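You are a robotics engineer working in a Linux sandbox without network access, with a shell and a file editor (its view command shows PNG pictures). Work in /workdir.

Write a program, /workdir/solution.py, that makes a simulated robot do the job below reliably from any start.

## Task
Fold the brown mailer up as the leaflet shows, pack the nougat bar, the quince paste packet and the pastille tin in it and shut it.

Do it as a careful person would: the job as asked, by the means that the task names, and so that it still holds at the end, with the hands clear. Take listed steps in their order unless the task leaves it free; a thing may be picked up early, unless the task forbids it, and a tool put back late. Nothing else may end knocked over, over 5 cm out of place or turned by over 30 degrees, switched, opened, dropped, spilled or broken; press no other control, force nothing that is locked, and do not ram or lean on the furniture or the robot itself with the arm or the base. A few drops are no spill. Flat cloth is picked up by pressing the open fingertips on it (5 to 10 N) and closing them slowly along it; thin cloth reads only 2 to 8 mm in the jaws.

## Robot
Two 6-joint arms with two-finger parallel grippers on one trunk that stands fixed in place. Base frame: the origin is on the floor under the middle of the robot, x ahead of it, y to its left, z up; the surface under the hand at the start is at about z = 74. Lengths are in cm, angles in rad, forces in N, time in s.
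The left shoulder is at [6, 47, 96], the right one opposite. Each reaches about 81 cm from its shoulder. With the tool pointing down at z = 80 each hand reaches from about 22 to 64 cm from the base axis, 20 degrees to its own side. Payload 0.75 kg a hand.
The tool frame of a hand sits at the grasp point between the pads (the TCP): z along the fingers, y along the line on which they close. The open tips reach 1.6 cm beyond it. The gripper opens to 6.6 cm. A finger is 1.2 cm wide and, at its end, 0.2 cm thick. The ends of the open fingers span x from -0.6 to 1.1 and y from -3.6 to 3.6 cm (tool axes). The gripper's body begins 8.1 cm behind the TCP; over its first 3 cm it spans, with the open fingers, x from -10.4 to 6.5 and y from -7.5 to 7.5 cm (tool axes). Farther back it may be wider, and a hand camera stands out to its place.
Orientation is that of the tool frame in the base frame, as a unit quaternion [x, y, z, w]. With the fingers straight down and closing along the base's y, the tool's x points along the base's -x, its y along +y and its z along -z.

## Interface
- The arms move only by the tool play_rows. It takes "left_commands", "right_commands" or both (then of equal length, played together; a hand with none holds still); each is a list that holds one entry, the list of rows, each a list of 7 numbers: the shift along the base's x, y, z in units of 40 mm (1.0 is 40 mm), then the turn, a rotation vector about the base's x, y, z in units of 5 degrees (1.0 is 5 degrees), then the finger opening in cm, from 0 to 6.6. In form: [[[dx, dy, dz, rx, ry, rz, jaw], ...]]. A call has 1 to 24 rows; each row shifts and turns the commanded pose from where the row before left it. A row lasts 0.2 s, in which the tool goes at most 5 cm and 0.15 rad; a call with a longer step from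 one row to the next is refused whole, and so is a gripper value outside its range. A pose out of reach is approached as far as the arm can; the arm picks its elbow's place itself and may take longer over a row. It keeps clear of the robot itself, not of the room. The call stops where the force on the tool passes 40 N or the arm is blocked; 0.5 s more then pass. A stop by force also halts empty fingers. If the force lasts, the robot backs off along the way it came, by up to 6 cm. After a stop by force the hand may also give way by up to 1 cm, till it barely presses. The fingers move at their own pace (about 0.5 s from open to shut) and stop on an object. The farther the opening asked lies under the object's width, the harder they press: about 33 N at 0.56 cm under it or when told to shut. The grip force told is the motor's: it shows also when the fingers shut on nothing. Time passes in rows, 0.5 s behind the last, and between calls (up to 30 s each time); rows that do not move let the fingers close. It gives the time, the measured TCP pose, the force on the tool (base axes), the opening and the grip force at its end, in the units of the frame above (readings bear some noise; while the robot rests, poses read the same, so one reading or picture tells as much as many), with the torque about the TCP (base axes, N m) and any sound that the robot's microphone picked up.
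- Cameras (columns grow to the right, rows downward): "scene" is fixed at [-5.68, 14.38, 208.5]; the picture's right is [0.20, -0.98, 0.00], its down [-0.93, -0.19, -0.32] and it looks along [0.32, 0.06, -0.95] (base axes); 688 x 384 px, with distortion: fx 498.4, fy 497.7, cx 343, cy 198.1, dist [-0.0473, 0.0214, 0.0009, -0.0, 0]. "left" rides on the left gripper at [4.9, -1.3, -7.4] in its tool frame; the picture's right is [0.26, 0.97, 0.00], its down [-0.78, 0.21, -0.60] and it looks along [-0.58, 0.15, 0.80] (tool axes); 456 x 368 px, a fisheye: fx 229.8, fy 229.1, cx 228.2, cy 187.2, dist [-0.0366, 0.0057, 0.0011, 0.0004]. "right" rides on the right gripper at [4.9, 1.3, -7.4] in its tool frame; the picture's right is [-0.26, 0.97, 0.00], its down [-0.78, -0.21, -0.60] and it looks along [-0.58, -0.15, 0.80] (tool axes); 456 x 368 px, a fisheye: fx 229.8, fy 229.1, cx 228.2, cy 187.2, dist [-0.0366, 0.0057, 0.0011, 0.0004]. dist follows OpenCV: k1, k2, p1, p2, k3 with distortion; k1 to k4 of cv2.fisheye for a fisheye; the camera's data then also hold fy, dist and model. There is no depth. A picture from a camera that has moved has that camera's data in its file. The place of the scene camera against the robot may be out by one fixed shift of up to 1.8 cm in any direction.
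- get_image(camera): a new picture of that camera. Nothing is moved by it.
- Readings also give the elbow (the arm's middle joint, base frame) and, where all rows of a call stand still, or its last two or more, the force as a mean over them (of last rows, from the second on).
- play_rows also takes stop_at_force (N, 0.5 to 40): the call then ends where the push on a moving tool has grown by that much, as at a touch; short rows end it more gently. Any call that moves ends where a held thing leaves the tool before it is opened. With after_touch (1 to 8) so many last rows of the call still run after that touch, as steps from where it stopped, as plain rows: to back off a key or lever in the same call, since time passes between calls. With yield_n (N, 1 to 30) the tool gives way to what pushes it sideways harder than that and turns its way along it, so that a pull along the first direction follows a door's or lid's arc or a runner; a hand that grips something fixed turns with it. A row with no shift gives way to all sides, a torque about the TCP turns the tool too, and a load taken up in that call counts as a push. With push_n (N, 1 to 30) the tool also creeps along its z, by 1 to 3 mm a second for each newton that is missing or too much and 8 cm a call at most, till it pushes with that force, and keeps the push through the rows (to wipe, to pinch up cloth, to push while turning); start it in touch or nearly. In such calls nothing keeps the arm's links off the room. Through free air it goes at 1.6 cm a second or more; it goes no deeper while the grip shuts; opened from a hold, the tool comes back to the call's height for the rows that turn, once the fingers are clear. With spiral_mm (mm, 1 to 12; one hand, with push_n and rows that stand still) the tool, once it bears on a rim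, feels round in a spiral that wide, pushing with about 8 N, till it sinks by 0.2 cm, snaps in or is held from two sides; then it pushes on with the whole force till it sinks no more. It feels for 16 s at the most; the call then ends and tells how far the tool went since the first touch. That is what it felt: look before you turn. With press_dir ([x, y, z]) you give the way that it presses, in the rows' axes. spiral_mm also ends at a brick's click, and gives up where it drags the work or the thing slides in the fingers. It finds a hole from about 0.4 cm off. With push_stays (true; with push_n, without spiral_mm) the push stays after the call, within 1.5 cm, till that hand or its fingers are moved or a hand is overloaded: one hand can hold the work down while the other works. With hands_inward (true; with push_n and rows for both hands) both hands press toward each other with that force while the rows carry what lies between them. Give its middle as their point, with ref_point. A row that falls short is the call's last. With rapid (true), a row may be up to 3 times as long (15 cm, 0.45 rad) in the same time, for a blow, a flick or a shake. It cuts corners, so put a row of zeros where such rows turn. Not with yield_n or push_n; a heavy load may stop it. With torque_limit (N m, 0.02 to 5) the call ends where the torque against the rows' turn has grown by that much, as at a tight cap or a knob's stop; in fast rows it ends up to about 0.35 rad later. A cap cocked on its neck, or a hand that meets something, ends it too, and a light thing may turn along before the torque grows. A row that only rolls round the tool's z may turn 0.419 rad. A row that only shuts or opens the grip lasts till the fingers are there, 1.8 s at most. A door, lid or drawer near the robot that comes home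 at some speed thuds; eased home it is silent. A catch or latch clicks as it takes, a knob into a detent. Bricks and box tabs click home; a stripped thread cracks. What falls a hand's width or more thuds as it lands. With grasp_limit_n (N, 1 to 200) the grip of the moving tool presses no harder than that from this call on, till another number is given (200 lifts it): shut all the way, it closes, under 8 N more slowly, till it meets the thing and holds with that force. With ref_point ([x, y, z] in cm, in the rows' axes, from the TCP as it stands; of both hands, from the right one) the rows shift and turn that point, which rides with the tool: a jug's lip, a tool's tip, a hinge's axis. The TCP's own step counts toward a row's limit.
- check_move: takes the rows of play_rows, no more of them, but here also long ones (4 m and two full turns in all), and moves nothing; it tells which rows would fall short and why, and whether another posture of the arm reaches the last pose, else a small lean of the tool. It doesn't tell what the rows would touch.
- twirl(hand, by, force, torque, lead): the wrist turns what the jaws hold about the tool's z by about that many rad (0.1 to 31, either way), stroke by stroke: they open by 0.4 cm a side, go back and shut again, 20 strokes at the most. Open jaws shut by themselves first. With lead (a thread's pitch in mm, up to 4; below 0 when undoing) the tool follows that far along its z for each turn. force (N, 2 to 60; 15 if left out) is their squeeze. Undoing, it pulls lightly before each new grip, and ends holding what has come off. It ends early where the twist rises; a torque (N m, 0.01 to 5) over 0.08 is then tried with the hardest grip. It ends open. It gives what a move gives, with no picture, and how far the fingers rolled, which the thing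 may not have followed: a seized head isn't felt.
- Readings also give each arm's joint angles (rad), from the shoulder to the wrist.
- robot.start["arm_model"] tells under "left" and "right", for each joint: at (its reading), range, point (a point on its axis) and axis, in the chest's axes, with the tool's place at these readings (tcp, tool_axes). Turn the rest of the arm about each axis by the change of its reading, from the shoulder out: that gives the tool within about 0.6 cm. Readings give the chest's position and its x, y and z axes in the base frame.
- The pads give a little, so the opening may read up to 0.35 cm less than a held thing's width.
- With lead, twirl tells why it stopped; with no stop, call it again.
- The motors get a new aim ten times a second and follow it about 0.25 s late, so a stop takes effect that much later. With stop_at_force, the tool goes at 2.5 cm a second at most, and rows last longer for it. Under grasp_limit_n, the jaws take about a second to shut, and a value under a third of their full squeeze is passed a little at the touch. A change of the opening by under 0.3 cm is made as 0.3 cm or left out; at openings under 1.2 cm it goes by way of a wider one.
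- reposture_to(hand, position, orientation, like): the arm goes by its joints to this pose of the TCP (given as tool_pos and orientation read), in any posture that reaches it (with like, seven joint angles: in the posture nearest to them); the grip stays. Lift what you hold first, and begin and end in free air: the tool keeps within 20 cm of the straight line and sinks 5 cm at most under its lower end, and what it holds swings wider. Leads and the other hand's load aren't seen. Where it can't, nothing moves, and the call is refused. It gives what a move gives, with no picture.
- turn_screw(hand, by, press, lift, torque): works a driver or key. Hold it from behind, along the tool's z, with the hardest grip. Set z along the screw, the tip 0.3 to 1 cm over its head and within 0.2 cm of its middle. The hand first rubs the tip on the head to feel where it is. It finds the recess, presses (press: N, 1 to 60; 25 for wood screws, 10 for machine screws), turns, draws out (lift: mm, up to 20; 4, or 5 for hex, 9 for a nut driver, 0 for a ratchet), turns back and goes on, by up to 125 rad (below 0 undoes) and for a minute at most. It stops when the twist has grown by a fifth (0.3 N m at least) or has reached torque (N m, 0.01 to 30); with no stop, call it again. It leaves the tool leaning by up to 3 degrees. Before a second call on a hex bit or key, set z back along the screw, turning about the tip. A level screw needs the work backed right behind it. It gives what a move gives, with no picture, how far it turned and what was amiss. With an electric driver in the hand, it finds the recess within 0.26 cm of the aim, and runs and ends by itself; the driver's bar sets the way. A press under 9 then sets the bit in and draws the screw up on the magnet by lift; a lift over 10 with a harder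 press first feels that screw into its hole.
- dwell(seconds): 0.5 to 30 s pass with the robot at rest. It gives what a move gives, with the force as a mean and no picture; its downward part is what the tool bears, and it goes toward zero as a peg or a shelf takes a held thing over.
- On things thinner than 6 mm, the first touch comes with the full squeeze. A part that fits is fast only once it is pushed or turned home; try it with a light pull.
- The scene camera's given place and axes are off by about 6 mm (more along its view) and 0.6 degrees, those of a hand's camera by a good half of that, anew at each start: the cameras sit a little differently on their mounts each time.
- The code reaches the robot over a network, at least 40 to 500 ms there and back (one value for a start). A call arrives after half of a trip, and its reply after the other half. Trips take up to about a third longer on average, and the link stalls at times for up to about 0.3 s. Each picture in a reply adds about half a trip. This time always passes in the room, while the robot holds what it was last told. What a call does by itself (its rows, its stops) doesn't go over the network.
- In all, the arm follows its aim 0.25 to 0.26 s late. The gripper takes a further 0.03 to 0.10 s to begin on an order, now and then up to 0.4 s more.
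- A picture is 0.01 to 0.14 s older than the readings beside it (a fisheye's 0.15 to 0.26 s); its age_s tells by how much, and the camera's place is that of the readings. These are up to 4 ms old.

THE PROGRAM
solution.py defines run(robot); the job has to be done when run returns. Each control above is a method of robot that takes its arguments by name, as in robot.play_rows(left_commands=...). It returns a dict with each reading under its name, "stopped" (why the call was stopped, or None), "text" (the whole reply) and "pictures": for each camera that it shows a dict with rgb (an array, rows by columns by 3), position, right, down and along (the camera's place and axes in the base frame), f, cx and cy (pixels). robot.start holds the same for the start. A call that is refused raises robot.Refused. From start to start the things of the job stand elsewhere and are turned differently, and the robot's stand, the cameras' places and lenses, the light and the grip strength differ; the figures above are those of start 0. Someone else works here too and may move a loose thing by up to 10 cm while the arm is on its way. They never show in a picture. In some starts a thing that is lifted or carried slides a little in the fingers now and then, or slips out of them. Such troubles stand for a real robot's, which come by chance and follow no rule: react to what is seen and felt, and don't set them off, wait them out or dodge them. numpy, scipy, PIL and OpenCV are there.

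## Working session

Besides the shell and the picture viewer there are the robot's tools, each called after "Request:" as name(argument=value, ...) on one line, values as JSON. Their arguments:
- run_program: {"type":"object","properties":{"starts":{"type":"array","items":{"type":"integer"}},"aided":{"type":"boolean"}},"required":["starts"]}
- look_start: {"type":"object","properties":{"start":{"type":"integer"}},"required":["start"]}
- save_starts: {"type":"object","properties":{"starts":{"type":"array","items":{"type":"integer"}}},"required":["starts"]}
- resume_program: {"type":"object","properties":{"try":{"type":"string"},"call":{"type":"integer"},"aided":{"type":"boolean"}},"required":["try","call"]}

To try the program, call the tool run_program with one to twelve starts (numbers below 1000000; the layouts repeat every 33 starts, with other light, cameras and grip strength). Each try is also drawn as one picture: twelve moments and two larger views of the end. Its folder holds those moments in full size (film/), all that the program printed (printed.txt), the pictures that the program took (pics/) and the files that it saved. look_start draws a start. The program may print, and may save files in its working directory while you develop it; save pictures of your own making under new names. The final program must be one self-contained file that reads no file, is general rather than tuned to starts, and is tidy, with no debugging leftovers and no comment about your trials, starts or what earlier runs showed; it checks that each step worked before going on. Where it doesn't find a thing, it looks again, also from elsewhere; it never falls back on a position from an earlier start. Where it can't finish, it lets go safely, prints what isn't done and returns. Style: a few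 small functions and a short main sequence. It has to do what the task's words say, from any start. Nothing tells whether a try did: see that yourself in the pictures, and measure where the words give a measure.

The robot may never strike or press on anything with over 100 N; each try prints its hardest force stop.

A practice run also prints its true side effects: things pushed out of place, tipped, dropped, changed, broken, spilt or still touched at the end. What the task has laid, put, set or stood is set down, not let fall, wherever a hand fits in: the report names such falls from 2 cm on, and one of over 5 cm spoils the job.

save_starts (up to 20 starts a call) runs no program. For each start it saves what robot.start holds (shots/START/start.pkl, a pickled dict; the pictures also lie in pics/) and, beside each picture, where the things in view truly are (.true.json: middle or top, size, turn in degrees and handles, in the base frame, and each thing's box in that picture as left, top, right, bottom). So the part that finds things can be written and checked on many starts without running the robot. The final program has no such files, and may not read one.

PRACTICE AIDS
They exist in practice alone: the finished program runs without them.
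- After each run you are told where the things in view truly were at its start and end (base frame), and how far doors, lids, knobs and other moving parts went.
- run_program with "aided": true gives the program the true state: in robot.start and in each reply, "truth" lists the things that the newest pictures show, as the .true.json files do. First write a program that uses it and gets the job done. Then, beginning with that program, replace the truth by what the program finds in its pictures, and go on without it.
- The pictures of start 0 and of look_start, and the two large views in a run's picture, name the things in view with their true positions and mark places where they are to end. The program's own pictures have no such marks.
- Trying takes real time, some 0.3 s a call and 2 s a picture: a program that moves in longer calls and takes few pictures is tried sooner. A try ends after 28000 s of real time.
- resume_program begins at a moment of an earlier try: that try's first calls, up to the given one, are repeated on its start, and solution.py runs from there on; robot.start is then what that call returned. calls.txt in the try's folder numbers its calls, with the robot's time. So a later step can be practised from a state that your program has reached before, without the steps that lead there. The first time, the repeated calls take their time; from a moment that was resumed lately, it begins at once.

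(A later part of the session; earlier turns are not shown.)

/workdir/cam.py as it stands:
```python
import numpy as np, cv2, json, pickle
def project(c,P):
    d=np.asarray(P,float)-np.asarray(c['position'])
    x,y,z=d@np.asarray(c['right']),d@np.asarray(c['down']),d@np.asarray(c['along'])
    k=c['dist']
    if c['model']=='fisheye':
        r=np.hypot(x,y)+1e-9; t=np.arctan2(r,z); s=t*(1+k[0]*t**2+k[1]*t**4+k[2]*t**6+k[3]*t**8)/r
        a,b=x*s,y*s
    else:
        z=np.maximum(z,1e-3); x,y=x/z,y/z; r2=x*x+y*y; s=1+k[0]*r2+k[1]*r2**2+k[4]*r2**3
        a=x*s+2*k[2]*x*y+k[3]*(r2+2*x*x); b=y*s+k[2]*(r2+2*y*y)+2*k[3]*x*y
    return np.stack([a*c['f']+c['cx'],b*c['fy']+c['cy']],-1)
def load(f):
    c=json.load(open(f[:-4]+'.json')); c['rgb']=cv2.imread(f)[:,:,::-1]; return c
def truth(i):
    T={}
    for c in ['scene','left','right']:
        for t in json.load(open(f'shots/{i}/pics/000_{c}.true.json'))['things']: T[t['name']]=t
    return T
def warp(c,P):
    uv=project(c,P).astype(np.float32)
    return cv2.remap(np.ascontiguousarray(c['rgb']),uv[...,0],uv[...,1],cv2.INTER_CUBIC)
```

```bash
cd /workdir && cat exp.py dev.py mk.py
```

```text
FLAT={**dict.fromkeys(CREASES,0.0),'pose':np.zeros(4)}
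def ramp(a,*knots): return [np.interp(a,[k[0] for k in knots],[k[i] for k in knots]) for i in range(1,len(knots[0]))]
def riding(panel,point,R,jaw,angles):
    S,t=fold({**FLAT,**angles})[panel]; return S@point+t,S@R,jaw
class Job(devify(Hands)):
    bias=np.zeros(4)
    def see(s,*cams):
        if not LOCAL: s.picture('scene')
        s.cheat(); n=s.look(*cams); d=s.x['pose']-s.pose()-s.bias; print('  look',n,d[[0,1,3]])
        if np.abs(d[:2]).max()>.6 or abs(d[3])>2.5: s.x['pose']=s.pose()+s.bias; print('  LOST')
    def both(s,make,**how): return s.move({h:s.placed(h,make(h)) for h in HANDS},**how)
    def drag(s,goal):
        R=tool((-1,0.35),18); s.move({h:[(*w,0) for w in s.swing(h,*s.placed(h,[((14,0,7),R)])[0][:2])] for h in HANDS},step=4,angle=.14,free=True)
        s.both(lambda h:[((14,0,0.5),)],free=True,rest=1); s.both(lambda h:[(None,)],rest=6,push_n=4,press_dir=[0,0,-1]); s.show('press','left',False)
        start=s.x['pose']; path={h:[] for h in HANDS}
        for t in np.linspace(0,1,6)[1:]:
            s.x['pose']=start+t*(goal-start)
            for h in HANDS: path[h]+=s.placed(h,[((14,0,0.35),R)])
        s.move(path,step=1.2,rest=1,push_n=3,press_dir=[0,0,-1]); s.show('dragged','left'); s.show('dragged','right',False)
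        s.both(lambda h:[((14,0,4),)],step=1,free=True); s.both(lambda h:[((15,0,10),None,6.6)],free=True); s.see(*HANDS)
    def scoop(s,h,hinge,out,L,R,jaw,name,to,n=0):
        W=lambda r,z:finger(np.r_[np.add(hinge,r*out[:2]),z],R,jaw,out)
        s.fly(h,W(L+1,6),W(L+.8,1.2)); s.see(h)
        s.go(h,W(L+.45,.3),step=.5,free=True); s.go(h,(None,),rest=3,push_n=2,press_dir=-Z); s.show('down',h,False)
        s.go(h,(s.aim(h)-.75*out-.1*Z,),step=.25,rest=1); s.show('in',h,False); z0=s.at(h)[2]
        s.go(h,(s.aim(h)+2*Z,),step=.15,lead=False,push_n=6,press_dir=-out); s.show('ease',h,False)
        for _ in range(8):
            z=s.at(h)[2]-z0; dz=min(1.5,polar(L,to)[1]-z); r=(s.at(h)-W(0,0)[0])@out
            if dz<.4 or r<np.sqrt(L*L-z*z)-2.2: break
            s.go(h,(s.aim(h)+dz*Z+out*(np.sqrt(L*L-(z+dz)**2)-np.sqrt(L*L-z*z)),),step=.3,lead=False,push_n=6,press_dir=-out); s.show('rise',h,False)
        LOCAL and s.robot.snap('scooped'); p=s.at(h)
        s.go(h,(p+1.5*out,),step=.7,free=True); s.go(h,W(L+1.2,max(2.5,z)),W(L+1.2,2.5),step=1.5,free=True); s.see(h); s.show('off',h,False); A=s.ang()
        if A[name]+(A[h+' top']+2*A[h+' outer'] if 'inner' in name else 0)>11: return
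        if n==2: raise Failed('scoop')
        s.scoop(h,hinge,out,L,R,jaw,name,to,n+1)
def place(b):
    print('calib',b.calibrate(),b.x['pose']-b.pose(),np.degrees(b.x['left joints']),np.degrees(b.x['right joints'])); b.bias=b.x['pose']-b.pose()
    shift(b,35)
def shift(b,x):
    goal=np.array([x,0,74,-91.])
    for _ in range(3):
        d=np.abs(b.x['pose']-goal)
        if d[0]<1 and d[1]<2.5 and d[3]<3: break
        b.drag(goal)
def stand(b,h,u,v,eye=Y,jaw=5,lean=.01): b.hold(h,u,v,tool((0,1),lean,eye),jaw); b.show('hold',h,False)
def front(b):
    h='right'; shift(b,39); stand(b,'left',9.5,3,lean=7)
    b.scoop(h,(5.5,-5.65),-Y,6.45,tool((0,1),8,-X),6.6,'front',45)
    def W(a):
        r,low,tilt,jaw=ramp(a,(45,6.45,1.2,8,6.6),(70,5.6,.3,12,5),(110,5,0,20,3),(150,5,0,15,3),(180,5,0,10,3)); p=polar(r,a)+polar(.135,a-90)-[0,low]
        return finger((np.interp(a,(60,120),(5.5,5.5)),-5.65-p[0],p[1]+.135),tool((0,1),tilt,-X),jaw,-Y)
    a0=20; b.go(h,finger((5.5,-12.9,1.0),tool((0,1),8,-X),6.6,-Y),free=True)
    for a1 in(55,90,130,145,156,167,178,110,55):
        if a1>a0>130 and (b.at(h)-b.aim(h))[2]>.9: continue
        b.go(h,*[W(a) for a in np.linspace(a0,a1,7)],step=.8,rest=1); b.show(f'front {a1}',h); a0=a1
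    b.up(h); b.up('left'); b.see(*HANDS); b.show('out',h)
def lid_pose(back,jaw=None,off=0):
    lid,wing,pitch,gap,ahead=ramp(back,(0,0,38,-3,2.5,0),(20,3,30,8,2,0),(50,4,25,24,2,0),(80,4,22,30,2,0),(120,3,15,30,2,0),(140,-22,5,30,0,.7),(175,-55,-3,30,0,1.5))
    R=turn(Z,pitch)@tool((-1,0),90,Y); jaw=gap if jaw is None else jaw
    p,R,_=riding('right wing',(11.3,18.6,.135)-off*R[:,2]+Z*min(jaw,2.5)/2,R,jaw,{'back':back,'lid':lid,'right wing':wing})
    return p-ahead*Y,R,jaw
def wing(b):
    h='right'; b.hold('left',7,16,tool((-1,0),25)); b.show('hold','left',False)
    b.scoop(h,(8.25,18.6),X,5.65,tool((-1,0),28),4,'right wing',38)
def back(b):
    h='right'; b.up('left',(3,-4,7)); b.hold('left',7.5,-6,tool((-1,0),33,X),5); b.show('hold','left',False)
    R=lid_pose(0)[1]; W=lambda u,z:finger((u,18.6,z),R,4,X)
    b.go(h,((17,17,9),),free=True); b.fly(h,W(17,6),W(15.2,1.5)); b.see(h); b.go(h,W(15,.7),step=1,free=True); b.go(h,W(12,.6),step=.8); b.show('under',h); b.go(h,lid_pose(0),step=.6); b.show('under',h); a0=0
    for a1 in(30,60,90,120):
        b.go(h,*[lid_pose(a) for a in np.linspace(a0,a1,6)[1:]],step=1.2,rest=1); b.show(f'back {a1}',h); a0=a1
    b.go(h,lid_pose(120,0),step=.5,rest=2); b.show(f'pinch {b.arm[h].opening}',h); b.up('left',(9,-1,5))
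def over(b):
    h='right'; a0=120
    for a1 in(140,150,160,172,140,115):
        if a1>a0>130 and (b.at(h)-b.aim(h))[2]>1: continue
        b.go(h,*[lid_pose(a,0) for a in np.linspace(a0,a1,6)[1:]],step=1,rest=1); b.show(f'back {a1}',h); a0=a1
        if a1==160: b.view('left'); b.view('scene')
    b.go(h,(None,None,6.6),rest=1); b.go(h,lid_pose(85,6.6),lid_pose(75,6.6,9),free=True); b.see(*HANDS); b.show('out',h)
def ears(b,h,ws=(1,-1)):
    for w in ws:
        R=tool((-1,0),52)
        def W(a,z=2.2): p=polar(3.6,a)+polar(.7,a-90)*(1 if a<60 else .5); return (9+p[0],w*(5.65-p[1]),z),R,0
        b.fly(h,((19,w*8.5,7),R,0),((16.5,w*8.5,2.5),)); b.go(h,((12.6,w*8.2,2.2),),free=True); a0=0
        for a1 in(60,110,150):
            b.go(h,*[W(a) for a in np.linspace(a0,a1,6)],step=.8,rest=1); b.show(f'ear {a1}',h,at=(5,0,3),zoom=1.4); a0=a1
        b.go(h,*[W(a) for a in(120,90)],((14,w*2.5,2.5),),((19,w*2.5,6),),step=1.2); b.see(h); b.show('out',h,at=(5,0,3),zoom=1.4)
def rears(b): stand(b,'left',10.3,-1); ears(b,'right')
def side(b,h):
    b.scoop(h,(16.3,0),X,6.62,tool((-1,0),25),4,h+' inner',60)
def tips(P,Q):
    d=np.subtract(Q,P); return (P[0]+d[0]/2,0,P[1]+d[1]/2),tool((-1,0),np.degrees(np.arctan2(-d[1],d[0]))),np.hypot(*d)
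ROLL=[((19,2.3),(19.9,1.1)),((16.3,5.2),(17.9,2.1)),((12.6,7.4),(14.1,3.3)),((10,8.1),(11.7,4.2)),((7.2,8.4),(10.1,4.9)),((5.4,6.6),(9.7,4.6)),((5.6,4.3),(9.7,3.4)),((6.9,3),(9.6,2.8)),((8,2.6),(9.5,2.6))]
def roll(b,h):
    kw=dict(eye=(9,-24,26),at=(10*SIDE[h],0,4),zoom=1.3)
    b.go(h,tips((25,4),(25.9,2.8)),tips((23,2.2),(23.9,1)),step=1,free=True)
    for P,Q in ROLL: b.go(h,tips(P,Q),step=.5); b.show('roll',h,**kw)
    b.go(h,(None,None,0),rest=4); b.show('pinch',h,**kw); print('opening',b.arm[h].opening)
    b.go(h,(None,None,4),rest=2); b.show('open',h,**kw); b.up(h); b.view(h); b.view('scene'); b.show('out',h)
STEPS=[('place',place),('wing',wing),('back',back),('over',over),('front',front),('rears',rears),('rside',lambda b:side(b,'right')),('rroll',lambda b:roll(b,'right'))]
class Start(Job):
    def __init__(s,robot): super().__init__(robot); s.x['pose']=s.pose()
def run(robot): play(Start,robot,STEPS)
import builtins, pickle, copy, base64, zlib
np.set_printoptions(suppress=True,precision=2,linewidth=200)
LOCAL='PAR' in globals()
LOG=open('log.txt','w')
def print(*a):
    builtins.print(*a,file=LOG,flush=True)
    if globals().get('ECHO'): builtins.print(*a)
SHORT={'front':'F','back':'B','lid':'lid','tuck':'tuck'}
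for s_,S_ in (('left','L'),('right','R')):
    for a_,b_ in (('outer','o'),('top','t'),('inner','i'),('front ear','fe'),('back ear','be'),('wing','w')): SHORT[s_+' '+a_]=S_+b_
def crease_name(n): return n[13:].replace('wall top','top').replace(' wall','').replace(' flap','').replace('lid wing','wing')
def devify(Base):
  class Dev(Base):
    def __init__(s,robot):
        s.truth={}; s.fresh=set(); s.t=0; s.calls=0; s.shots=[]; s.marks={}; s.stops=0; s.take(robot.start); s.model={k:robot.start.get(k) for k in robot.start if k not in('pictures','truth')}; super().__init__(robot)
    def take(s,rep):
        s.fresh=set()
        for t in rep.get('truth',[]) or []: s.truth[t['name']]=t; s.fresh.add(t['name'])
    def note(s,rep):
        super().note(rep); s.take(rep); s.t=rep['time_s']; s.calls+=1
        x=[l for l in rep['text'].split('\n') if l and not l.startswith(('left_','right_','chest','time_s','left joints','right joints','stopped','stops so far','left hand out','right hand out','scene','picture'))]
        if x: print('TEXT',x)
    def move(s,*a,**k):
        ok=super().move(*a,**k); s.stops+=(not ok)
        if s.stops>globals().get('STOPS',3): raise Failed('too many stops')
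        return ok
    def ang(s): return {crease_name(n):t['now'] for n,t in s.truth.items() if 'now' in t}
    def pose(s): m=s.truth['brown mailer']; return np.array([*m['centre'][:2],74,m['yaw']])
    def cheat(s): s.x.update(s.ang())
    def picture(s,c):
        rep=s.robot.get_image(camera=c); s.calls+=1; s.take(rep)
        return rep['pictures'][c]
    def view(s,c):
        v=super().view(c)
        if not LOCAL:
            s.shots.append(dict(cam=c,pic={**v.data,'rgb':cv2.imencode('.png',np.asarray(v.data['rgb']))[1]},q=getattr(v,'q',None),opening=getattr(v,'opening',None),x=dict(s.x),ang=s.ang(),fresh={crease_name(n) for n in s.fresh},truth=dict(s.truth),t=s.t,tag=getattr(s,'tag','')))
        return v
    def mark(s,name):
        d={k:v for k,v in s.__dict__.items() if k not in('robot','arm','shots','marks')}; d['heard']=''
        s.marks[name]=copy.deepcopy(dict(job=d,arm={h:a.__dict__ for h,a in s.arm.items()})); print('==',name,'call',s.calls,'t',s.t)
        if LOCAL: s.robot.store(name,s.marks[name])
    @classmethod
    def restore(cls,robot,mark):
        s=cls.__new__(cls); s.__dict__.update(mark['job']); s.robot=robot; s.shots=[]; s.marks={}; s.arm={}; s.stops=0
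        for h,d in mark['arm'].items(): s.arm[h]=Arm.__new__(Arm); s.arm[h].__dict__.update(d)
        return s
    def dump(s): pickle.dump(dict(model=s.model,shots=s.shots),open('views.pkl','wb')); pickle.dump(s.marks,open('marks.pkl','wb'))
    def state(s):
        m=s.truth.get('brown mailer')
        if not m: return ''
        d=(s.x['pose']-s.pose()-s.bias)[[0,1,3]]
        return f"box{d.round(1)}{'t%.0f'%m['tilt'] if m['tilt']>.5 else ''} "+' '.join(f"{SHORT[crease_name(n)]}={t['now']:.0f}{'' if n in s.fresh else '?'}" for n,t in s.truth.items() if 'now' in t and abs(t['now'])>1.5)
    def show(s,tag,h,snap=True,**kw):
        a=s.arm[h]; s.tag=tag
        print(tag,h[0],s.at(h).round(1),'e',(s.at(h)-s.aim(h)).round(1),'F',(a.force@s.axes(h)).round(),s.state())
        if snap and LOCAL: s.robot.snap(tag,**kw)
  return Dev
def play(Job,robot,STEPS):
    R=globals().get('RESUME'); names=[n for n,_ in STEPS]; last=globals().get('LAST') or names[-1]
    b=Job.restore(robot,R[1]) if R else Job(robot)
    try:
        for name,step in STEPS[names.index(R[0]) if R else 0:names.index(last)+1]: b.mark(name); step(b)
        b.mark((names+['end'])[names.index(last)+1])
    except Failed as e: print('FAILED',e)
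    except Exception:
        import traceback; print(traceback.format_exc())
    finally: print('time',b.t); b.dump()
"""python mk.py [RUN STEP] [to=STEP] [NAME=val]: write solution.py (dev build), to be resumed from that run's mark"""
import sys,pickle,base64,zlib
a=[x for x in sys.argv[1:] if '=' not in x]; kw=dict(x.split('=') for x in sys.argv[1:] if '=' in x)
src='\n\n'.join(open(p).read() for p in open('parts').read().split())+f"\nLAST={kw.pop('to',None)!r}\n"+''.join(f'{k}={v}\n' for k,v in kw.items())
if a:
    m=pickle.load(open(f'runs/{a[0]}/marks.pkl','rb'))[a[1]]; print('resume at call',m['job']['calls'],'t',m['job']['t'])
    src+=f"RESUME={a[1]!r},pickle.loads(zlib.decompress(base64.b64decode({base64.b64encode(zlib.compress(pickle.dumps(m)))!r})))\n"
open('solution.py','w').write(src)
```

```bash
cd /workdir && cat sim.py loc.py
```

```text
"""My own MuJoCo stand-in for the robot and the mailer (guessed physics), to debug paths before a real try."""
import os; os.environ['OPENBLAS_NUM_THREADS']='1'; os.environ['OMP_NUM_THREADS']='1'
import pickle,sys,copy,time,numpy as np,mujoco,cv2
from scipy.spatial.transform import Rotation as Rot
from cam import truth
G={}; exec(open('/workdir/motion.py').read(),G); exec(open('/workdir/vision.py').read(),G)
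Arm,PANELS,CREASES,TIP,JOINTS,turn,frame=(G[k] for k in 'Arm PANELS CREASES TIP JOINTS turn frame'.split())
KP=np.array([350,265,227,60,60,30.]); FR=KP*G['SLACK']; HANDS=('left','right')
GOODS={'nougat bar':(.06,'.75 .62 .12'),'quince paste packet':(.05,'.9 .4 .16'),'pastille tin':(.05,'.36 .24 .6')}
PAR=dict(my=0.8,fric=.1,rho=0.045,top=178,mu=0.45,muf=1.0,neg=-120,roll=100)
f=lambda a,s=1:' '.join(f'{v*s:.6g}' for v in np.ravel(a))
quat=lambda R:f(np.roll(Rot.from_matrix(R).as_quat(),1))
def xml(start,T,par):
    A='';B='';ACT='';EQ=''
    for sg in(-1,1):
        A+=f'<mesh name="fin{sg}" vertex="{f([(x,sg*y,z) for z,xs,ys in((1.6,(-.15,.95),(0,.15)),(-3.4,(-1.8,1.9),(.4,2.5)),(-5,(-2.3,2.9),(.5,2.9)),(-8.1,(-3.2,2.5),(.8,3.6))) for x in xs for y in ys],.01)}"/>'
    for h in HANDS:
        a=Arm(start,h); s=''; tcp=a.tip0-a.R0@TIP; prev=np.zeros(3); col='contype="2" conaffinity="1" rgba=".2 .2 .21 1" mass="0" margin="0"'
        for j in range(6):
            s+=f'<body pos="{f(a.points[j]-prev,.01)}" gravcomp="1"><inertial pos="0 0 0" mass=".4" diaginertia=".002 .002 .002"/><joint name="{h}{j}" axis="{f(a.axes[j])}" ref="{a.q0[j]}" armature="{KP[j]*6e-4}" damping="{KP[j]*.1}" frictionloss="{FR[j]}" solreffriction=".004 1" solimpfriction=".999 .9999 .001"/>'; prev=a.points[j]
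            if j in(1,3,4): s+=f'<geom name="{h} link{j}" type="capsule" size=".03" fromto="{f(a.points[j-(j==3)]-prev,.01)} {f(a.points[j+1]-prev,.01)}" {col}/>'
            ACT+=f'<position name="{h}{j}" joint="{h}{j}" kp="{KP[j]}"/>'
        s+=f'<body name="{h}" pos="{f(tcp-prev,.01)}" quat="{quat(a.R0)}" gravcomp="1"><geom name="{h} rail" type="box" size=".02 .074 .014" pos="-.008 0 -.095" {col}/><geom name="{h} motor" type="box" size=".028 .03 .03" pos="0 0 -.125" {col}/><geom name="{h} d405" type="box" size=".04 .022 .016" pos="-.064 0 -.098" {col}/><geom name="{h} eye" type="box" size=".017 .02 .014" pos=".048 {.013*(1 if h=="right" else -1)} -.095" {col} group="3"/>'
        for sg in(-1,1):
            s+=f'<body gravcomp="1"><inertial pos="0 0 0" mass=".05" diaginertia="1e-4 1e-4 1e-4"/><joint name="{h}f{sg}" type="slide" axis="0 {sg} 0" armature=".5" damping="150" range="-.001 .034"/><geom name="{h} finger{sg}" type="mesh" mesh="fin{sg}" {col} friction="{par["muf"]}" condim="4"/></body>'
        EQ+=f'<joint joint1="{h}f1" joint2="{h}f-1" solref=".003 1" solimp=".99 .999 .001"/>'; ACT+=f'<position name="{h}f" joint="{h}f1" kp="23000" forcerange="-66 66"/>'
        B+=s+'</body>'*7
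    def panel(n,origin):
        nonlocal A
        p,o=PANELS[n]; here=np.array([*o[0],.135]) if p else np.zeros(3); area=cv2.contourArea(o.astype(np.float32)); L=np.linalg.norm(o[1]-o[0]); MY=par['my']*L/100; K=MY/.21
        attr=f'name="{n}" mass="{area*par["rho"]/1000}" rgba=".68 .56 .39 1" friction="{par["mu"]}" contype="1" conaffinity="1"'
        if len(o)==4 and 'inner' not in n or n=='tuck': g=f'<geom type="box" pos="{f(np.r_[(o.max(0)+o.min(0))/2,.135]-here,.01)}" size="{f(np.r_[(o.max(0)-o.min(0))/2,.135],.01)}" {attr} {"group=%r"%"3" if n=="tuck" else ""}/>'
        else: g=f'<geom type="mesh" mesh="{n}" {attr}/>'
        A+=f'<mesh name="{n}" vertex="{f([np.r_[q,w]-here for q in o for w in(0,.27)],.01)}"/>'
        if n=='tuck': g+='<geom type="mesh" mesh="tuck" contype="0" conaffinity="0" mass="0" rgba=".68 .56 .39 1"/>'
        kids=''.join(panel(c,here) for c in PANELS if PANELS[c][0]==n)
        if not p: return g+kids
        hi=par['roll'] if n.endswith((' top',' inner')) else par['top']
        return f'<body name="{n}" pos="{f(here-origin,.01)}"><joint name="{n}" axis="{f([*(o[1]-o[0]),0])}" stiffness="{K}" damping="{MY*.06}" armature="1e-5" frictionloss="{MY*par["fric"]}" solreffriction=".004 1" solimpfriction=".9999 .9999 .001" range="{f(np.radians([par["neg"],hi]))}" solreflimit=".004 1" solimplimit=".99 .999 .001"/>{g}{kids}</body>'
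    m=T['brown mailer']; B+=f'<body name="base" pos="{f([*m["centre"][:2],74],.01)}" quat="{quat(turn([0,0,1],m["yaw"]))}"><freejoint name="base"/>{panel("base",None)}</body>'
    for s,sg in(('left',-1),('right',1)): EQ+=f'<connect name="{s} tab" site1="{s} a" site2="{s} b" active="false" solref=".02 1"/>'; B=B.replace(f'<joint name="{s} inner"',f'<site name="{s} a" pos="{sg*.0642} {-sg*.054} 0"/><joint name="{s} inner"').replace('<freejoint name="base"/>',f'<freejoint name="base"/><site name="{s} b" pos="{sg*.0867} 0 .00225"/>')
    for n,(ms,c) in GOODS.items():
        t=T[n]; B+=f'<body name="{n}" pos="{f(t["centre"],.01)}" quat="{quat(turn([0,0,1],t["yaw"]))}"><freejoint name="{n}"/><geom name="{n}" type="box" size="{f(t["size"],.005)}" mass="{ms}" rgba="{c} 1" friction=".5" contype="1" conaffinity="1"/></body>'
    return f'''<mujoco><compiler angle="radian"/><option timestep=".001" integrator="implicitfast" cone="elliptic" impratio="10"/><default><geom solref=".003 1" solimp=".98 .999 .001" friction=".3"/></default><asset>{A}</asset><worldbody>
    <geom name="table" type="plane" size="2 2 .1" pos="0 0 .74" rgba=".58 .58 .6 1" contype="1" conaffinity="1"/><geom name="platform" type="box" size=".2 .6 .03" pos="-.04 0 .803" rgba=".18 .18 .19 1" contype="0" conaffinity="0"/>{B}</worldbody><equality>{EQ}</equality><actuator>{ACT}</actuator></mujoco>'''
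RAYS={}
def rays(c):
    key=(c['model'],c['f'],c['cx'])
    if key not in RAYS:
        H,W=c['rgb'].shape[:2]; u,v=np.meshgrid(np.arange(W),np.arange(H)); K=np.array([[c['f'],0,c['cx']],[0,c['fy'],c['cy']],[0,0,1]])
        if c['model']=='fisheye':
            a,b=(u-c['cx'])/c['f'],(v-c['cy'])/c['fy']; r=np.hypot(a,b)+1e-9; t=r.copy(); k=c['dist']
            for _ in range(8): t=r/np.polyval([k[3],k[2],k[1],k[0],1],t*t)
            RAYS[key]=np.dstack([a/r*np.sin(t),b/r*np.sin(t),np.cos(t)]),r<1.0
        else:
            p=cv2.undistortPoints(np.dstack([u,v]).reshape(-1,1,2).astype(float),K,np.array(c['dist'])).reshape(H,W,2); RAYS[key]=np.dstack([p,0*u+1]),u>=0
    return RAYS[key]
class Robot:
    class Refused(Exception): pass
    def __init__(s,i,par={},pose=None,seed=0,pics=True):
        st=pickle.load(open(f'/workdir/shots/{i%33}/start.pkl','rb')); T=truth(i%33); s.par={**PAR,**par}; s.rng=r=np.random.default_rng(i+seed)
        for n in GOODS: T.setdefault(n,dict(truth(0)[n],centre=[60,-20,74.8]))
        if pose:
            T['brown mailer'].update(centre=[pose[0],pose[1],74.1],yaw=pose[2])
            for n,c in zip(GOODS,((30,52),(28,-45),(42,50))): T[n].update(centre=[*c,74.8])
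        s.m=m=mujoco.MjModel.from_xml_string(xml(st,T,s.par)); s.d=d=mujoco.MjData(m); s.arm={h:Arm(st,h) for h in HANDS}; s.st=st; s.pics=pics
        s.qi={h:[m.joint(f'{h}{j}').qposadr[0] for j in range(6)] for h in HANDS}; s.ci=np.array([m.joint(n).qposadr[0] for n in CREASES]); s.ji=np.array([m.joint(n).id for n in CREASES]); s.K0=m.jnt_stiffness[s.ji].copy(); s.top=np.array([np.zeros(len(CREASES)),np.full(len(CREASES),.21)])
        s.zero={h:r.normal(size=6)*np.radians([.4,.2,.3,.6,1.5,.8]) for h in HANDS}; s.mount={h:r.normal(size=3)*[.3,.22,.4] for h in HANDS}; s.scene=r.normal(size=6)*[.7,.7,.7,.006,.006,.006]
        s.cmd={};s.qc={};s.jaw={};s.cam={};s.stay={h:None for h in HANDS}; s.film=[]; s.warned=set(); s.n=0; s.hard=0
        for h,a in s.arm.items():
            s.qc[h]=a.q.copy(); p,R,_=a.fk(a.q); s.cmd[h]=(p-R@TIP,R); s.jaw[h]=6.6; d.qpos[s.qi[h]]=a.q+s.zero[h]
            for sg in(-1,1): d.joint(f'{h}f{sg}').qpos=.033
            c=st['pictures'][h]; s.cam[h]=(c['position']-s.cmd[h][0])@R,R.T@np.array([c[k] for k in('right','down','along')]).T
        s.run(.3); s.start={**st,**s.rep(),'pictures':{c:s.picture(c) for c in('left','right','scene')}}
    def store(s,name,mark):
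        d=s.d; pickle.dump((mark,{k:getattr(d,k).copy() for k in('qpos','qvel','ctrl','eq_active','qacc_warmstart')},d.time,s.top,s.cmd,s.qc,s.jaw),open(s.key+name+'.pkl','wb'))
    def load(s,name):
        mark,D,s.d.time,s.top,s.cmd,s.qc,s.jaw=pickle.load(open(s.key+name+'.pkl','rb'))
        for k,v in D.items(): getattr(s.d,k)[:]=v
        s.crease(); mujoco.mj_forward(s.m,s.d); return mark
    def crease(s):
        q=s.d.qpos[s.ci]; ref,lim=s.top; y=abs(q-ref)>lim; lim[y]=np.maximum(lim,abs(q)/2)[y]; ref[y]=np.clip(ref,q-lim,q+lim)[y]
        s.m.qpos_spring[s.ci]=ref; s.m.jnt_stiffness[s.ji]=s.K0*.21/lim*(1+.1*(lim-.21))
    def q(s,h): return s.d.qpos[s.qi[h]]-s.zero[h]
    def force(s,h,real=False):
        p,R,J=s.arm[h].fk(s.q(h)); J=J.copy(); J[:3]=(J[:3]+np.cross(J[3:].T,-R@TIP).T)/100
        tau=s.d.qfrc_constraint[s.qi[h]]
        tau=np.sign(tau)*np.maximum(abs(tau)-FR*1.05,0)+(0 if real else .7*np.clip(tau,-FR,FR))
        return np.linalg.solve(J@J.T+np.diag([0,0,0,1,1,1])*1e-3+1e-6*np.eye(6),J@tau)[:3]
    def run(s,t):
        m,d=s.m,s.d
        for _ in range(round(t/.02)):
            for h in HANDS:
                i=m.actuator(f'{h}0').id; goal=s.qc[h]+s.zero[h]; d.ctrl[i:i+6]=goal if d.time==0 else d.ctrl[i:i+6]+(goal-d.ctrl[i:i+6])*.17
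                j=(s.jaw[h]-.56*(s.jaw[h]<.05))/200; d.ctrl[i+6]=j if d.time==0 else d.ctrl[i+6]+np.clip(j-d.ctrl[i+6],-.0014,.0014)
                if s.jaw[h]<.05 and d.joint(f'{h}f1').qpos[0]<.0002: d.ctrl[i+6]=0
            mujoco.mj_step(m,d,10); s.crease(); mujoco.mj_step(m,d,10); s.crease()
            for side in HANDS:
                e=m.equality(side+' tab').id
                if not d.eq_active[e] and np.linalg.norm(d.site(side+' a').xpos-d.site(side+' b').xpos)<.003: d.eq_active[e]=1; s.sound+=' a click'
        for c in d.contact:
            a,b=sorted([m.geom(c.geom1).name,m.geom(c.geom2).name],key=lambda n:not n.endswith(('rail','motor','d405','eye','link1','link3','link4')))
            if a.endswith(('rail','motor','d405','eye','link1','link3','link4')) and c.dist<0: s.warn(f'{a} touches {b}')
    sound=''
    def warn(s,w):
        if (w,s.n//3) not in s.warned: s.warned.add((w,s.n//3)); print(f'   !! call {s.n}: {w}')
    def clear(s):
        m=s.m; P=lambda h:[m.geom(f'{h} {n}').id for n in('rail','motor','d405','eye','finger1','finger-1','link3','link4')]
        for A,B,w in((P('left'),P('right'),'hands'),(P('left')+P('right'),[m.geom('platform').id],'platform')):
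            x=min(mujoco.mj_geomDistance(m,s.d,a,b,.03,None) for a in A for b in B)
            if x<.02: s.warn(f'{w} near')
    def aim(s,h,p,R):
        a=s.arm[h]; q,miss=a.ik(p+R@TIP,R,s.qc[h])
        if miss>.1 or not a.allows(q): s.warn(f'{h} out of reach {q.round(2)}'); return False
        if abs(q-s.qc[h]).max()>.25: s.warn(f'{h} fast joints {q.round(2)}')
        s.qc[h]=q; s.cmd[h]=(p,R); return True
    def play_rows(s,left_commands=None,right_commands=None,push_n=None,press_dir=None,push_stays=False,**kw):
        rows={h:r[0] for h,r in zip(HANDS,(left_commands,right_commands)) if r}; s.n+=1; s.sound=''; stopped=None; text=''
        for h in rows: s.stay[h]=None
        for k in range(len(next(iter(rows.values())))):
            for half in range(2):
                for h,r in rows.items():
                    row=np.array(r[k]); p,R=s.cmd[h]; p=p+row[:3]*2; s.jaw[h]=row[6]; assert np.linalg.norm(row[:3])<=1.2501 and np.linalg.norm(row[3:6])*5<=8.6
                    if push_n:
                        w=np.array(press_dir if press_dir is not None else R[:,2],float); w/=np.linalg.norm(w); p=p+w*np.clip((push_n+s.force(h,True)@w)*.02,-.25,.25)
                    if not s.aim(h,p,Rot.from_rotvec(np.radians(row[3:6])*2.5).as_matrix()@R): text='out of reach'
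                s.run(.1)
            s.clear(); F=max(np.linalg.norm(s.force(h)) for h in rows); s.hard=max(s.hard,F)
            if F>40: stopped=f'force in row {k}'; s.warn(stopped)
            if stopped or text:
                for h in (HANDS if stopped else rows): s.qc[h]=s.q(h); p,R,_=s.arm[h].fk(s.qc[h]); s.cmd[h]=(p-R@TIP,R)
                break
        s.run(.8); return s.rep(stopped,text+s.sound)
    def dwell(s,seconds): s.run(seconds); return s.rep()
    def truth(s):
        d=s.d; out=[]
        for n,name in [('base','brown mailer')]+[(n,n) for n in GOODS]:
            b=d.body(n); R=b.xmat.reshape(3,3); out.append(dict(name=name,centre=[round(float(v),1) for v in b.xpos*100+R[:,2]*.135*(n=='base')],yaw=np.degrees(np.arctan2(R[1,0],R[0,0])),tilt=np.degrees(np.arccos(min(1,R[2,2])))))
        for n in CREASES:
            name={'front':'front wall','back':'back wall','tuck':'tuck flap'}.get(n,n).replace('outer','outer wall').replace(' top',' wall top').replace('inner','inner wall').replace('wing','lid wing')
            out.append(dict(name='brown mailer '+name,now=float(np.degrees(d.joint(n).qpos[0]))))
        return out
    def rep(s,stopped=None,text=''):
        r=dict(time_s=round(s.d.time,1),text=text,stopped=stopped,truth=s.truth(),pictures={})
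        for h,a in s.arm.items():
            p,R,_=a.fk(s.q(h)); q=np.zeros(7); q[JOINTS]=s.q(h); o=s.d.joint(f'{h}f1').qpos[0]*200
            r.update({h+'_tool_pos':p-R@TIP,h+'_orientation':Rot.from_matrix(R).as_quat(),h+'_joint angles':q.round(3),h+'_opening':round(max(0,o),2),h+'_force':s.force(h),h+'_grasp_force':min(33,max(0,(o-s.jaw[h])*59))})
        return r
    def render(s,eye,D,groups=(1,1,1,0,0,0)):
        H,W=D.shape[:2]; n=H*W; g=np.zeros(n,np.int32); dist=np.zeros(n); nm=np.zeros(3*n)
        mujoco.mj_multiRay(s.m,s.d,np.array(eye)/100,np.ascontiguousarray(D).ravel(),np.array(groups,np.uint8),True,-1,g,dist,nm,n,5.)
        nm=nm.reshape(n,3); L=np.array([.35,-.45,.82]); shade=.62+.2*nm[:,2]+.28*np.maximum(nm@L,0)
        return (np.where(g[:,None]<0,.7,s.m.geom_rgba[g,:3]*shade[:,None])*255).reshape(H,W,3)
    def picture(s,name):
        c=dict(s.st['pictures'][name]); D,ok=rays(c)
        if name=='scene': eye=np.array(c['position'])+s.scene[:3]; A=Rot.from_rotvec(s.scene[3:]).as_matrix()@np.array([c[k] for k in('right','down','along')]).T
        else:
            p,R,_=s.arm[name].fk(s.q(name)); c['position']=p-R@TIP+R@s.cam[name][0]; c['right'],c['down'],c['along']=(R@s.cam[name][1]).T
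            b=s.d.body(name); R=b.xmat.reshape(3,3); eye=b.xpos*100+R@(s.cam[name][0]+s.mount[name]+[0,0,.0]); A=R@s.cam[name][1]
        c['rgb']=(s.render(eye,D@A.T)*ok[...,None]+s.rng.normal(size=D.shape)*2).clip(0,255).astype(np.uint8); return c
    def get_image(s,camera): s.n+=1; s.run(.2); return {**s.rep(),'pictures':{camera:s.picture(camera)}}
    def snap(s,tag,eye=(38,-34,30),at=(5,0,6),zoom=1.0):
        b=s.d.body('base'); R=b.xmat.reshape(3,3); B=turn([0,0,1],np.degrees(np.arctan2(R[1,0],R[0,0]))); z=B@(np.array(at)-eye); z=z/np.linalg.norm(z); x=np.cross(z,[0,0,1]); x/=np.linalg.norm(x)
        u,v=np.meshgrid(np.linspace(-.4,.4,300)/zoom,np.linspace(-.32,.32,240)/zoom); im=s.render(b.xpos*100+B@eye,z+u[...,None]*x+v[...,None]*np.cross(z,x),(1,1,1,1,0,0))
        im=im.clip(0,255).astype(np.uint8); im[cv2.Canny(im,12,30)>0]//=2; im=np.ascontiguousarray(im[:,:,::-1]); cv2.putText(im,tag[:34],(3,12),0,.42,(0,0,160),1); s.film.append(im)
    def save(s,path,cols=5):
        F=s.film+[s.film[0]*0]*(-len(s.film)%cols); cv2.imwrite(path,np.vstack([np.hstack(F[k:k+cols]) for k in range(0,len(F),cols)]))
if __name__=='__main__':
    t=time.time(); r=Robot(0,pose=(35,0,-90)); print(time.time()-t); t=time.time(); r.run(5); print(time.time()-t); r.snap('a'); print(time.time()-t)
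    cv2.imwrite('tmp/a.png',np.hstack([r.start['pictures']['right']['rgb'][:,:,::-1],r.start['pictures']['scene']['rgb'][:368,:,::-1],cv2.resize(r.film[0],(460,368))])); print(r.truth()[:6])
"""python loc.py START [x,y,yaw|-] [par=val ...] [at=STEP to=STEP]: build and run on my stand-in"""
import sim,sys,time,os,traceback,pickle
PARTS=open('parts').read().split(); src='\n\n'.join(open(p).read() for p in PARTS); open('build.py','w').write(src)
def val(v):
    try: return eval(v,{},{})
    except Exception: return v
a=sys.argv[1:]; pose=eval(a[1]) if len(a)>1 and a[1]!='-' else None; par={k:val(v) for k,v in(x.split('=') for x in a[2:])}
r=sim.Robot(int(a[0]),par,pose); r.key=f"/workdir/tmp/ck_{par.get('ck',a[0])}_"; os.chdir('tmp'); G={'ECHO':par.get('echo',1),'PAR':par,'LAST':par.get('to')}; t=time.time()
if 'at' in par: G['RESUME']=par['at'],r.load(par['at'])
try: exec(compile(src,'/workdir/build.py','exec'),G); G['run'](r)
except Exception: traceback.print_exc()
print('real',round(time.time()-t),'calls',r.n,'hardest',round(r.hard))
if r.film: r.film=r.film[par.get('f0',0):][:30]; r.save(par.get('out','a')+'.png',6)
```

```bash
cd /workdir && cat vision.py; ls runs; ls runs/016_start6 runs/016_start6/pics | head -50
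```

```text
TABLE = 74.0
CARD = 0.27


def panels():
    """The blank's panels as (parent, outline), in cm with u to the right and v toward the lid.

    Outlines run anticlockwise and begin with their crease."""
    found = {
        'base': (None, [(-9.33, -5.65), (9.33, -5.65), (9.33, 5.65), (-9.33, 5.65)]),
        'front': ('base', [(9, -5.65), (-9, -5.65), (-9, -12.1), (9, -12.1)]),
        'back': ('base', [(-9, 5.65), (9, 5.65), (9, 12.14), (-9, 12.14)]),
        'lid': ('back', [(-8.25, 12.14), (8.25, 12.14), (8.25, 23.1), (-8.25, 23.1)]),
        'tuck': ('lid', [(-7.85, 23.1), (7.85, 23.1), (7.75, 27.6), (7.1, 28.7), (5.9, 29.15), (-5.9, 29.15),
                         (-7.1, 28.7), (-7.75, 27.6)])}
    ear = [(9, 12.0), (9, 6.0), (14.35, 6.05), (14.35, 10.35), (12.2, 11.7)]
    half = {
        'outer': ('base', [(9.33, 5.8), (9.33, -5.8), (15.84, -5.8), (15.84, 5.8)]),
        'top': ('outer', [(15.84, 5.45), (15.84, -5.45), (16.5, -5.45), (16.5, 5.45)]),
        'inner': ('top', [(16.5, 5.4), (16.5, -5.4), (22.92, -5.1), (22.92, 5.1)]),
        'front ear': ('front', [(u, -v) for u, v in ear[1::-1] + ear[:1:-1]]),
        'back ear': ('back', ear),
        'wing': ('lid', [(8.25, 22.65), (8.25, 12.55), (9.5, 12.7), (10.6, 13.3), (11.9, 14.3), (13, 15.7),
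                         (13.9, 17.1), (13.9, 20.6)])}
    for name, (parent, outline) in half.items():
        mirrored = [(-u, v) for u, v in outline[1::-1] + outline[:1:-1]]
        for side, points in (('right ', outline), ('left ', mirrored)):
            found[side + name] = (side + parent if parent in half else parent, points)
    return {name: (parent, np.array(points, float)) for name, (parent, points) in found.items()}


PANELS = panels()
CREASES = list(PANELS)[1:]


def rim(outline, gap=0.5):
    """Points along an outline, with the outward normal at each."""
    points, normals = [], []
    for a, b in zip(outline, np.roll(outline, -1, 0)):
        n = max(1, int(np.linalg.norm(b - a) / gap))
        t = unit(b - a)
        points += [(*(a + (b - a) * (k + 0.5) / n), 0) for k in range(n)]
        normals += [(t[1], -t[0], 0)] * n
    return np.array(points), np.array(normals)


RIMS = {name: rim(outline) for name, (_, outline) in PANELS.items()}


def fold(x):
    """Where each panel lies, as (R, t) for points of the flat blank, given the pose and the creases in x."""
    u, v, z, yaw = x['pose']
    place = {'base': (turn(Z, yaw), np.array([u, v, z]))}
    for name in CREASES:
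        parent, outline = PANELS[name]
        R, t = place[parent]
        hinge, bend = np.array([*outline[0], CARD / 2]), turn([*(outline[1] - outline[0]), 0], x[name])
        place[name] = R @ bend, t + R @ (hinge - bend @ hinge)
    return place


def cast(place, eye, points):
    """The first panel on the way from the eye to each point: how far (1 is at the point), and its normal."""
    near, normal = np.full(len(points), np.inf), np.zeros((len(points), 3))
    for name, (R, t) in place.items():
        outline = PANELS[name][1]
        origin, rays = (eye - t) @ R, (points - eye) @ R
        far = (CARD / 2 - origin[2]) / (rays[:, 2] + 1e-12)
        hits = origin[:2] + rays[:, :2] * far[:, None]
        edges = np.roll(outline, -1, 0) - outline
        inward = np.c_[-edges[:, 1], edges[:, 0]] / np.linalg.norm(edges, axis=1)[:, None]
        first = np.all(hits @ inward.T > (outline * inward).sum(1) - 0.12, axis=1) & (far > 0) & (far < near)
        near[first], normal[first] = far[first], R[:, 2]
    return near, normal


class View:
    """One picture, with the readings that place its camera."""

    def __init__(self, name, picture, arm=None):
        self.name, self.data, self.arm = name, picture, arm
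        self.at = np.array(picture['position'], float)
        self.axes = np.array([picture[k] for k in ('right', 'down', 'along')], float).T
        self.rgb = cv2.GaussianBlur(np.asarray(picture['rgb'], np.float32), (0, 0), 0.7)
        self.light = self.rgb.mean(-1)
        self.warm = (self.rgb[..., 0] - self.rgb[..., 2]) / (self.rgb.sum(-1) + 15)
        if arm:
            self.q, self.opening = arm.q, arm.opening
            tip, R, _ = arm.fk(arm.q)
            self.at, self.axes = (self.at - tip) @ R, R.T @ self.axes

    def camera(self, x):
        """The camera's place and axes in the base frame."""
        if not self.arm:
            return self.at + x['scene'][:3], Rot.from_rotvec(x['scene'][3:]).as_matrix() @ self.axes
        tip, R, _ = self.arm.fk(self.q + x[self.name + ' joints'])
        return tip + R @ (self.at + x[self.name + ' mount']), R @ self.axes

    def project(self, camera, points):
        a, b, depth = np.moveaxis((points - camera[0]) @ camera[1], -1, 0)
        k = self.data['dist']
        if self.data['model'] == 'fisheye':
            r = np.hypot(a, b) + 1e-9
            t = np.arctan2(r, depth)
            scale = t * np.polyval([k[3], k[2], k[1], k[0], 1], t * t) / r
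            a, b = a * scale, b * scale
        else:
            a, b = a / depth, b / depth
            r2 = a * a + b * b
            scale = np.polyval([k[4], k[1], k[0], 1], r2)
            a, b = (a * scale + 2 * k[2] * a * b + k[3] * (r2 + 2 * a * a),
                    b * scale + 2 * k[3] * a * b + k[2] * (r2 + 2 * b * b))
        return np.stack([a * self.data['f'] + self.data['cx'], b * self.data['fy'] + self.data['cy']], -1)

    def across(self, camera, points, along, outward):
        """The pixels of points on an edge, and the edge's outward normal in the picture."""
        pixels = self.project(camera, points)
        t = self.project(camera, points + 0.05 * along) - pixels
        normal = t[:, ::-1] * [1, -1] / (np.linalg.norm(t, axis=1)[:, None] + 1e-9)
        out = ((self.project(camera, points + 0.05 * outward) - pixels) * normal).sum(1)
        return pixels, normal * np.where(out < 0, -1, 1)[:, None]

    def profiles(self, image, pixels, normal, reach):
        """The image just inside and just outside of each place up to `reach` pixels across an edge."""
        steps = np.arange(-reach - 1.5, reach + 1.6, 0.5)
        grid = (pixels[:, None] + normal[:, None] * steps[:, None]).astype(np.float32)
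        values = cv2.remap(image, grid[..., 0], grid[..., 1], cv2.INTER_LINEAR)
        return steps[3:-3], values[:, :-6], values[:, 6:]


def finger_edges(opening):
    """Points on the outline of the two fingers' ends from TIP, the way along it and the way out of it."""
    found = []
    for s in (-1, 1):
        near, far = (np.array([x, s * (opening / 2 - 0.07), 1.35]) - TIP for x in (0.98, -0.04))
        for p, along, out, span in ((far, near - far, (0, -s, 1), np.linspace(0.2, 0.8, 7)),
                                    (near, (0.18, s * 0.5, -1), (1, s, 0), np.linspace(0.3, 3, 9)),
                                    (far, (-0.35, s * 0.09, -1), (-1, -s, 0), np.linspace(0.3, 3, 9))):
            found += [(p + np.array(along) * t, along, out) for t in span]
    return np.array(found, float).transpose(1, 0, 2)


def camera_mount(views):
    """How far a hand's camera sits off its stated place, from where the open fingers show."""
    shift = np.zeros(3)
    for reach in (24, 16, 10, 5, 3):
        found = []
        for view in views:
            points, along, out = finger_edges(view.opening)
            pixels, normal = view.across((view.at + shift, view.axes), points, along, out)
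            steps, inside, outside = view.profiles(view.light, pixels, normal, reach)
            step = (outside - inside) / (outside + inside + 60)
            good = step.max(1) > 0.05
            found.append((view, points[good], (pixels + normal * steps[step.argmax(1), None])[good], normal[good]))

        def misses(s):
            return np.concatenate([((v.project((v.at + s, v.axes), p) - seen) * n).sum(1) for v, p, seen, n in found] + [s])
        shift = least_squares(misses, shift, loss='cauchy', f_scale=max(0.6, reach / 5)).x
    return shift


def card_edges(view, x, reach, names=PANELS):
    """Match the panels' edges that should show with steps of colour or shade in the picture.

    Gives for each edge point its panel, its place on the blank, the matched pixel, the normal there and a weight."""
    place, camera = fold(x), view.camera(x)
    which = np.concatenate([[list(PANELS).index(n)] * len(RIMS[n][0]) for n in names])
    flat, out = (np.vstack([RIMS[n][k] for n in names]) for k in (0, 1))
    R, t = (np.array([place[n][k] for n in PANELS])[which] for k in (0, 1))
    out, face = np.einsum('nij,nj->ni', R, out), R[:, :, 2]
    sight = np.einsum('nij,nj->ni', R, flat) + t - camera[0]
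    flat[:, 2] = CARD * (((sight * out).sum(1) > 0) == ((sight * face).sum(1) < 0))
    points = np.einsum('nij,nj->ni', R, flat) + t
    along, distance = np.cross(face, out), np.linalg.norm(sight, axis=1)
    aside = np.cross(sight, along)
    aside *= (np.sign((aside * out).sum(1)) / np.linalg.norm(aside, axis=1))[:, None]
    pixels, normal = view.across(camera, points, along, aside)
    behind, other = cast(place, camera[0], points + aside * 0.4)
    hidden = (1 - cast(place, camera[0], points + aside * 0.2)[0]) * distance > 0.8
    free, stepped = np.isinf(behind), np.abs((other * face).sum(1)) < 0.87
    steps, inside, outside = view.profiles(view.warm, pixels, normal, reach)
    _, lit, beyond = view.profiles(view.light, pixels, normal, reach)
    card = (inside > 0.07) & (inside < 0.33) & (lit > 25)
    colour = (inside - outside) / 0.05 * (outside < 0.11) * (beyond > 0.62 * lit)
    shade = np.abs(lit - beyond) / (lit + beyond + 10) / 0.04 * (outside > 0.07) * (outside < 0.33)
    score = np.where(free[:, None], colour, shade) * card
    best = (np.minimum(score, 4 + 0.1 * score) * (1 - 0.3 * (steps / reach) ** 2)).argmax(1)
    shown = ~hidden & (free | stepped) & (view.profiles(view.light, pixels, normal, 0)[1][:, 0] > 12)
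    weight = (score[np.arange(len(best)), best] > 1) * np.where(free, 1, 0.4)
    return [a[shown] for a in (which, flat, pixels + normal * steps[best, None], normal, weight)]


def fit(views, x, spread, reaches=(14, 8, 4, 2.5)):
    """Adjust the entries of x that `spread` names, with their uncertainties, till the model lies on the pictures.

    Gives the new x and the number of edge points that agree with it."""
    sizes = np.cumsum([np.size(x[k]) for k in spread])[:-1]
    scale = np.concatenate([np.broadcast_to(s, np.size(x[k])) for k, s in spread.items()])

    def state(d):
        return {**x, **{k: x[k] + part.reshape(np.shape(x[k])) for k, part in zip(spread, np.split(d * scale, sizes))}}

    def misses(d):
        y = state(d)
        place = fold(y)
        R, t = (np.array([place[n][k] for n in PANELS]) for k in (0, 1))
        return np.concatenate([((view.project(view.camera(y), np.einsum('nij,nj->ni', R[which], flat) + t[which])
                                 - seen) * normal).sum(1) for view, (which, flat, seen, normal, _) in found])

    d = np.zeros(len(scale))
    for reach in reaches:
        found = [(view, card_edges(view, state(d), reach)) for view in views]
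        weight = np.concatenate([edges[4] for _, edges in found])
        miss = misses(d)
        J = np.array([(misses(d + step) - miss) / 0.01 for step in np.eye(len(d)) * 0.01]).T
        start, width = d, reach
        for _ in range(12):
            width = max(0.8, reach / 6, width * 0.7)
            trust = 0.15 * weight / (1 + ((miss + J @ (d - start)) / width) ** 2) ** 2 / width
            d = np.linalg.solve(J.T * trust @ J + np.eye(len(d)), J.T * trust @ (J @ start - miss))
    return state(d), int(((np.abs(misses(d)) < 1.5) & (weight > 0)).sum())


def unknown():
    x = {name: 0.0 for name in CREASES}
    for hand in HANDS:
        x.update({hand + ' joints': np.zeros(6), hand + ' mount': np.zeros(3)})
    return {**x, 'scene': np.zeros(6), 'pose': np.array([0, 0, TABLE, 0.0])}
003_start0
004_start0
005_start0
006_start0
007_start0
008_start0
008_start3
009_start24
010_start24
011_start15
011_start26
011_start6
012_start0
012_start6
013_start26
013_start6
014_start26
014_start6
015_start26
015_start6
016_start26
016_start6
runs/016_start6:
calls.txt
film
film.png
log.txt
marks.pkl
pics
printed.txt
solution.py
views.pkl

runs/016_start6/pics:
000_left.json
000_left.png
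000_right.json
000_right.png
000_scene.json
000_scene.png
002_left.json
002_left.png
003_right.json
003_right.png
006_left.json
006_left.png
007_right.json
007_right.png
010_left.json
010_left.png
011_right.json
011_right.png
020_left.json
020_left.png
021_right.json
021_right.png
028_right.json
028_right.png
040_right.json
040_right.png
043_right.json
043_right.png
055_right.json
055_right.png
072_left.json
072_left.png
073_right.json
073_right.png
090_left.json
090_left.png
091_scene.json
091_scene.png
```

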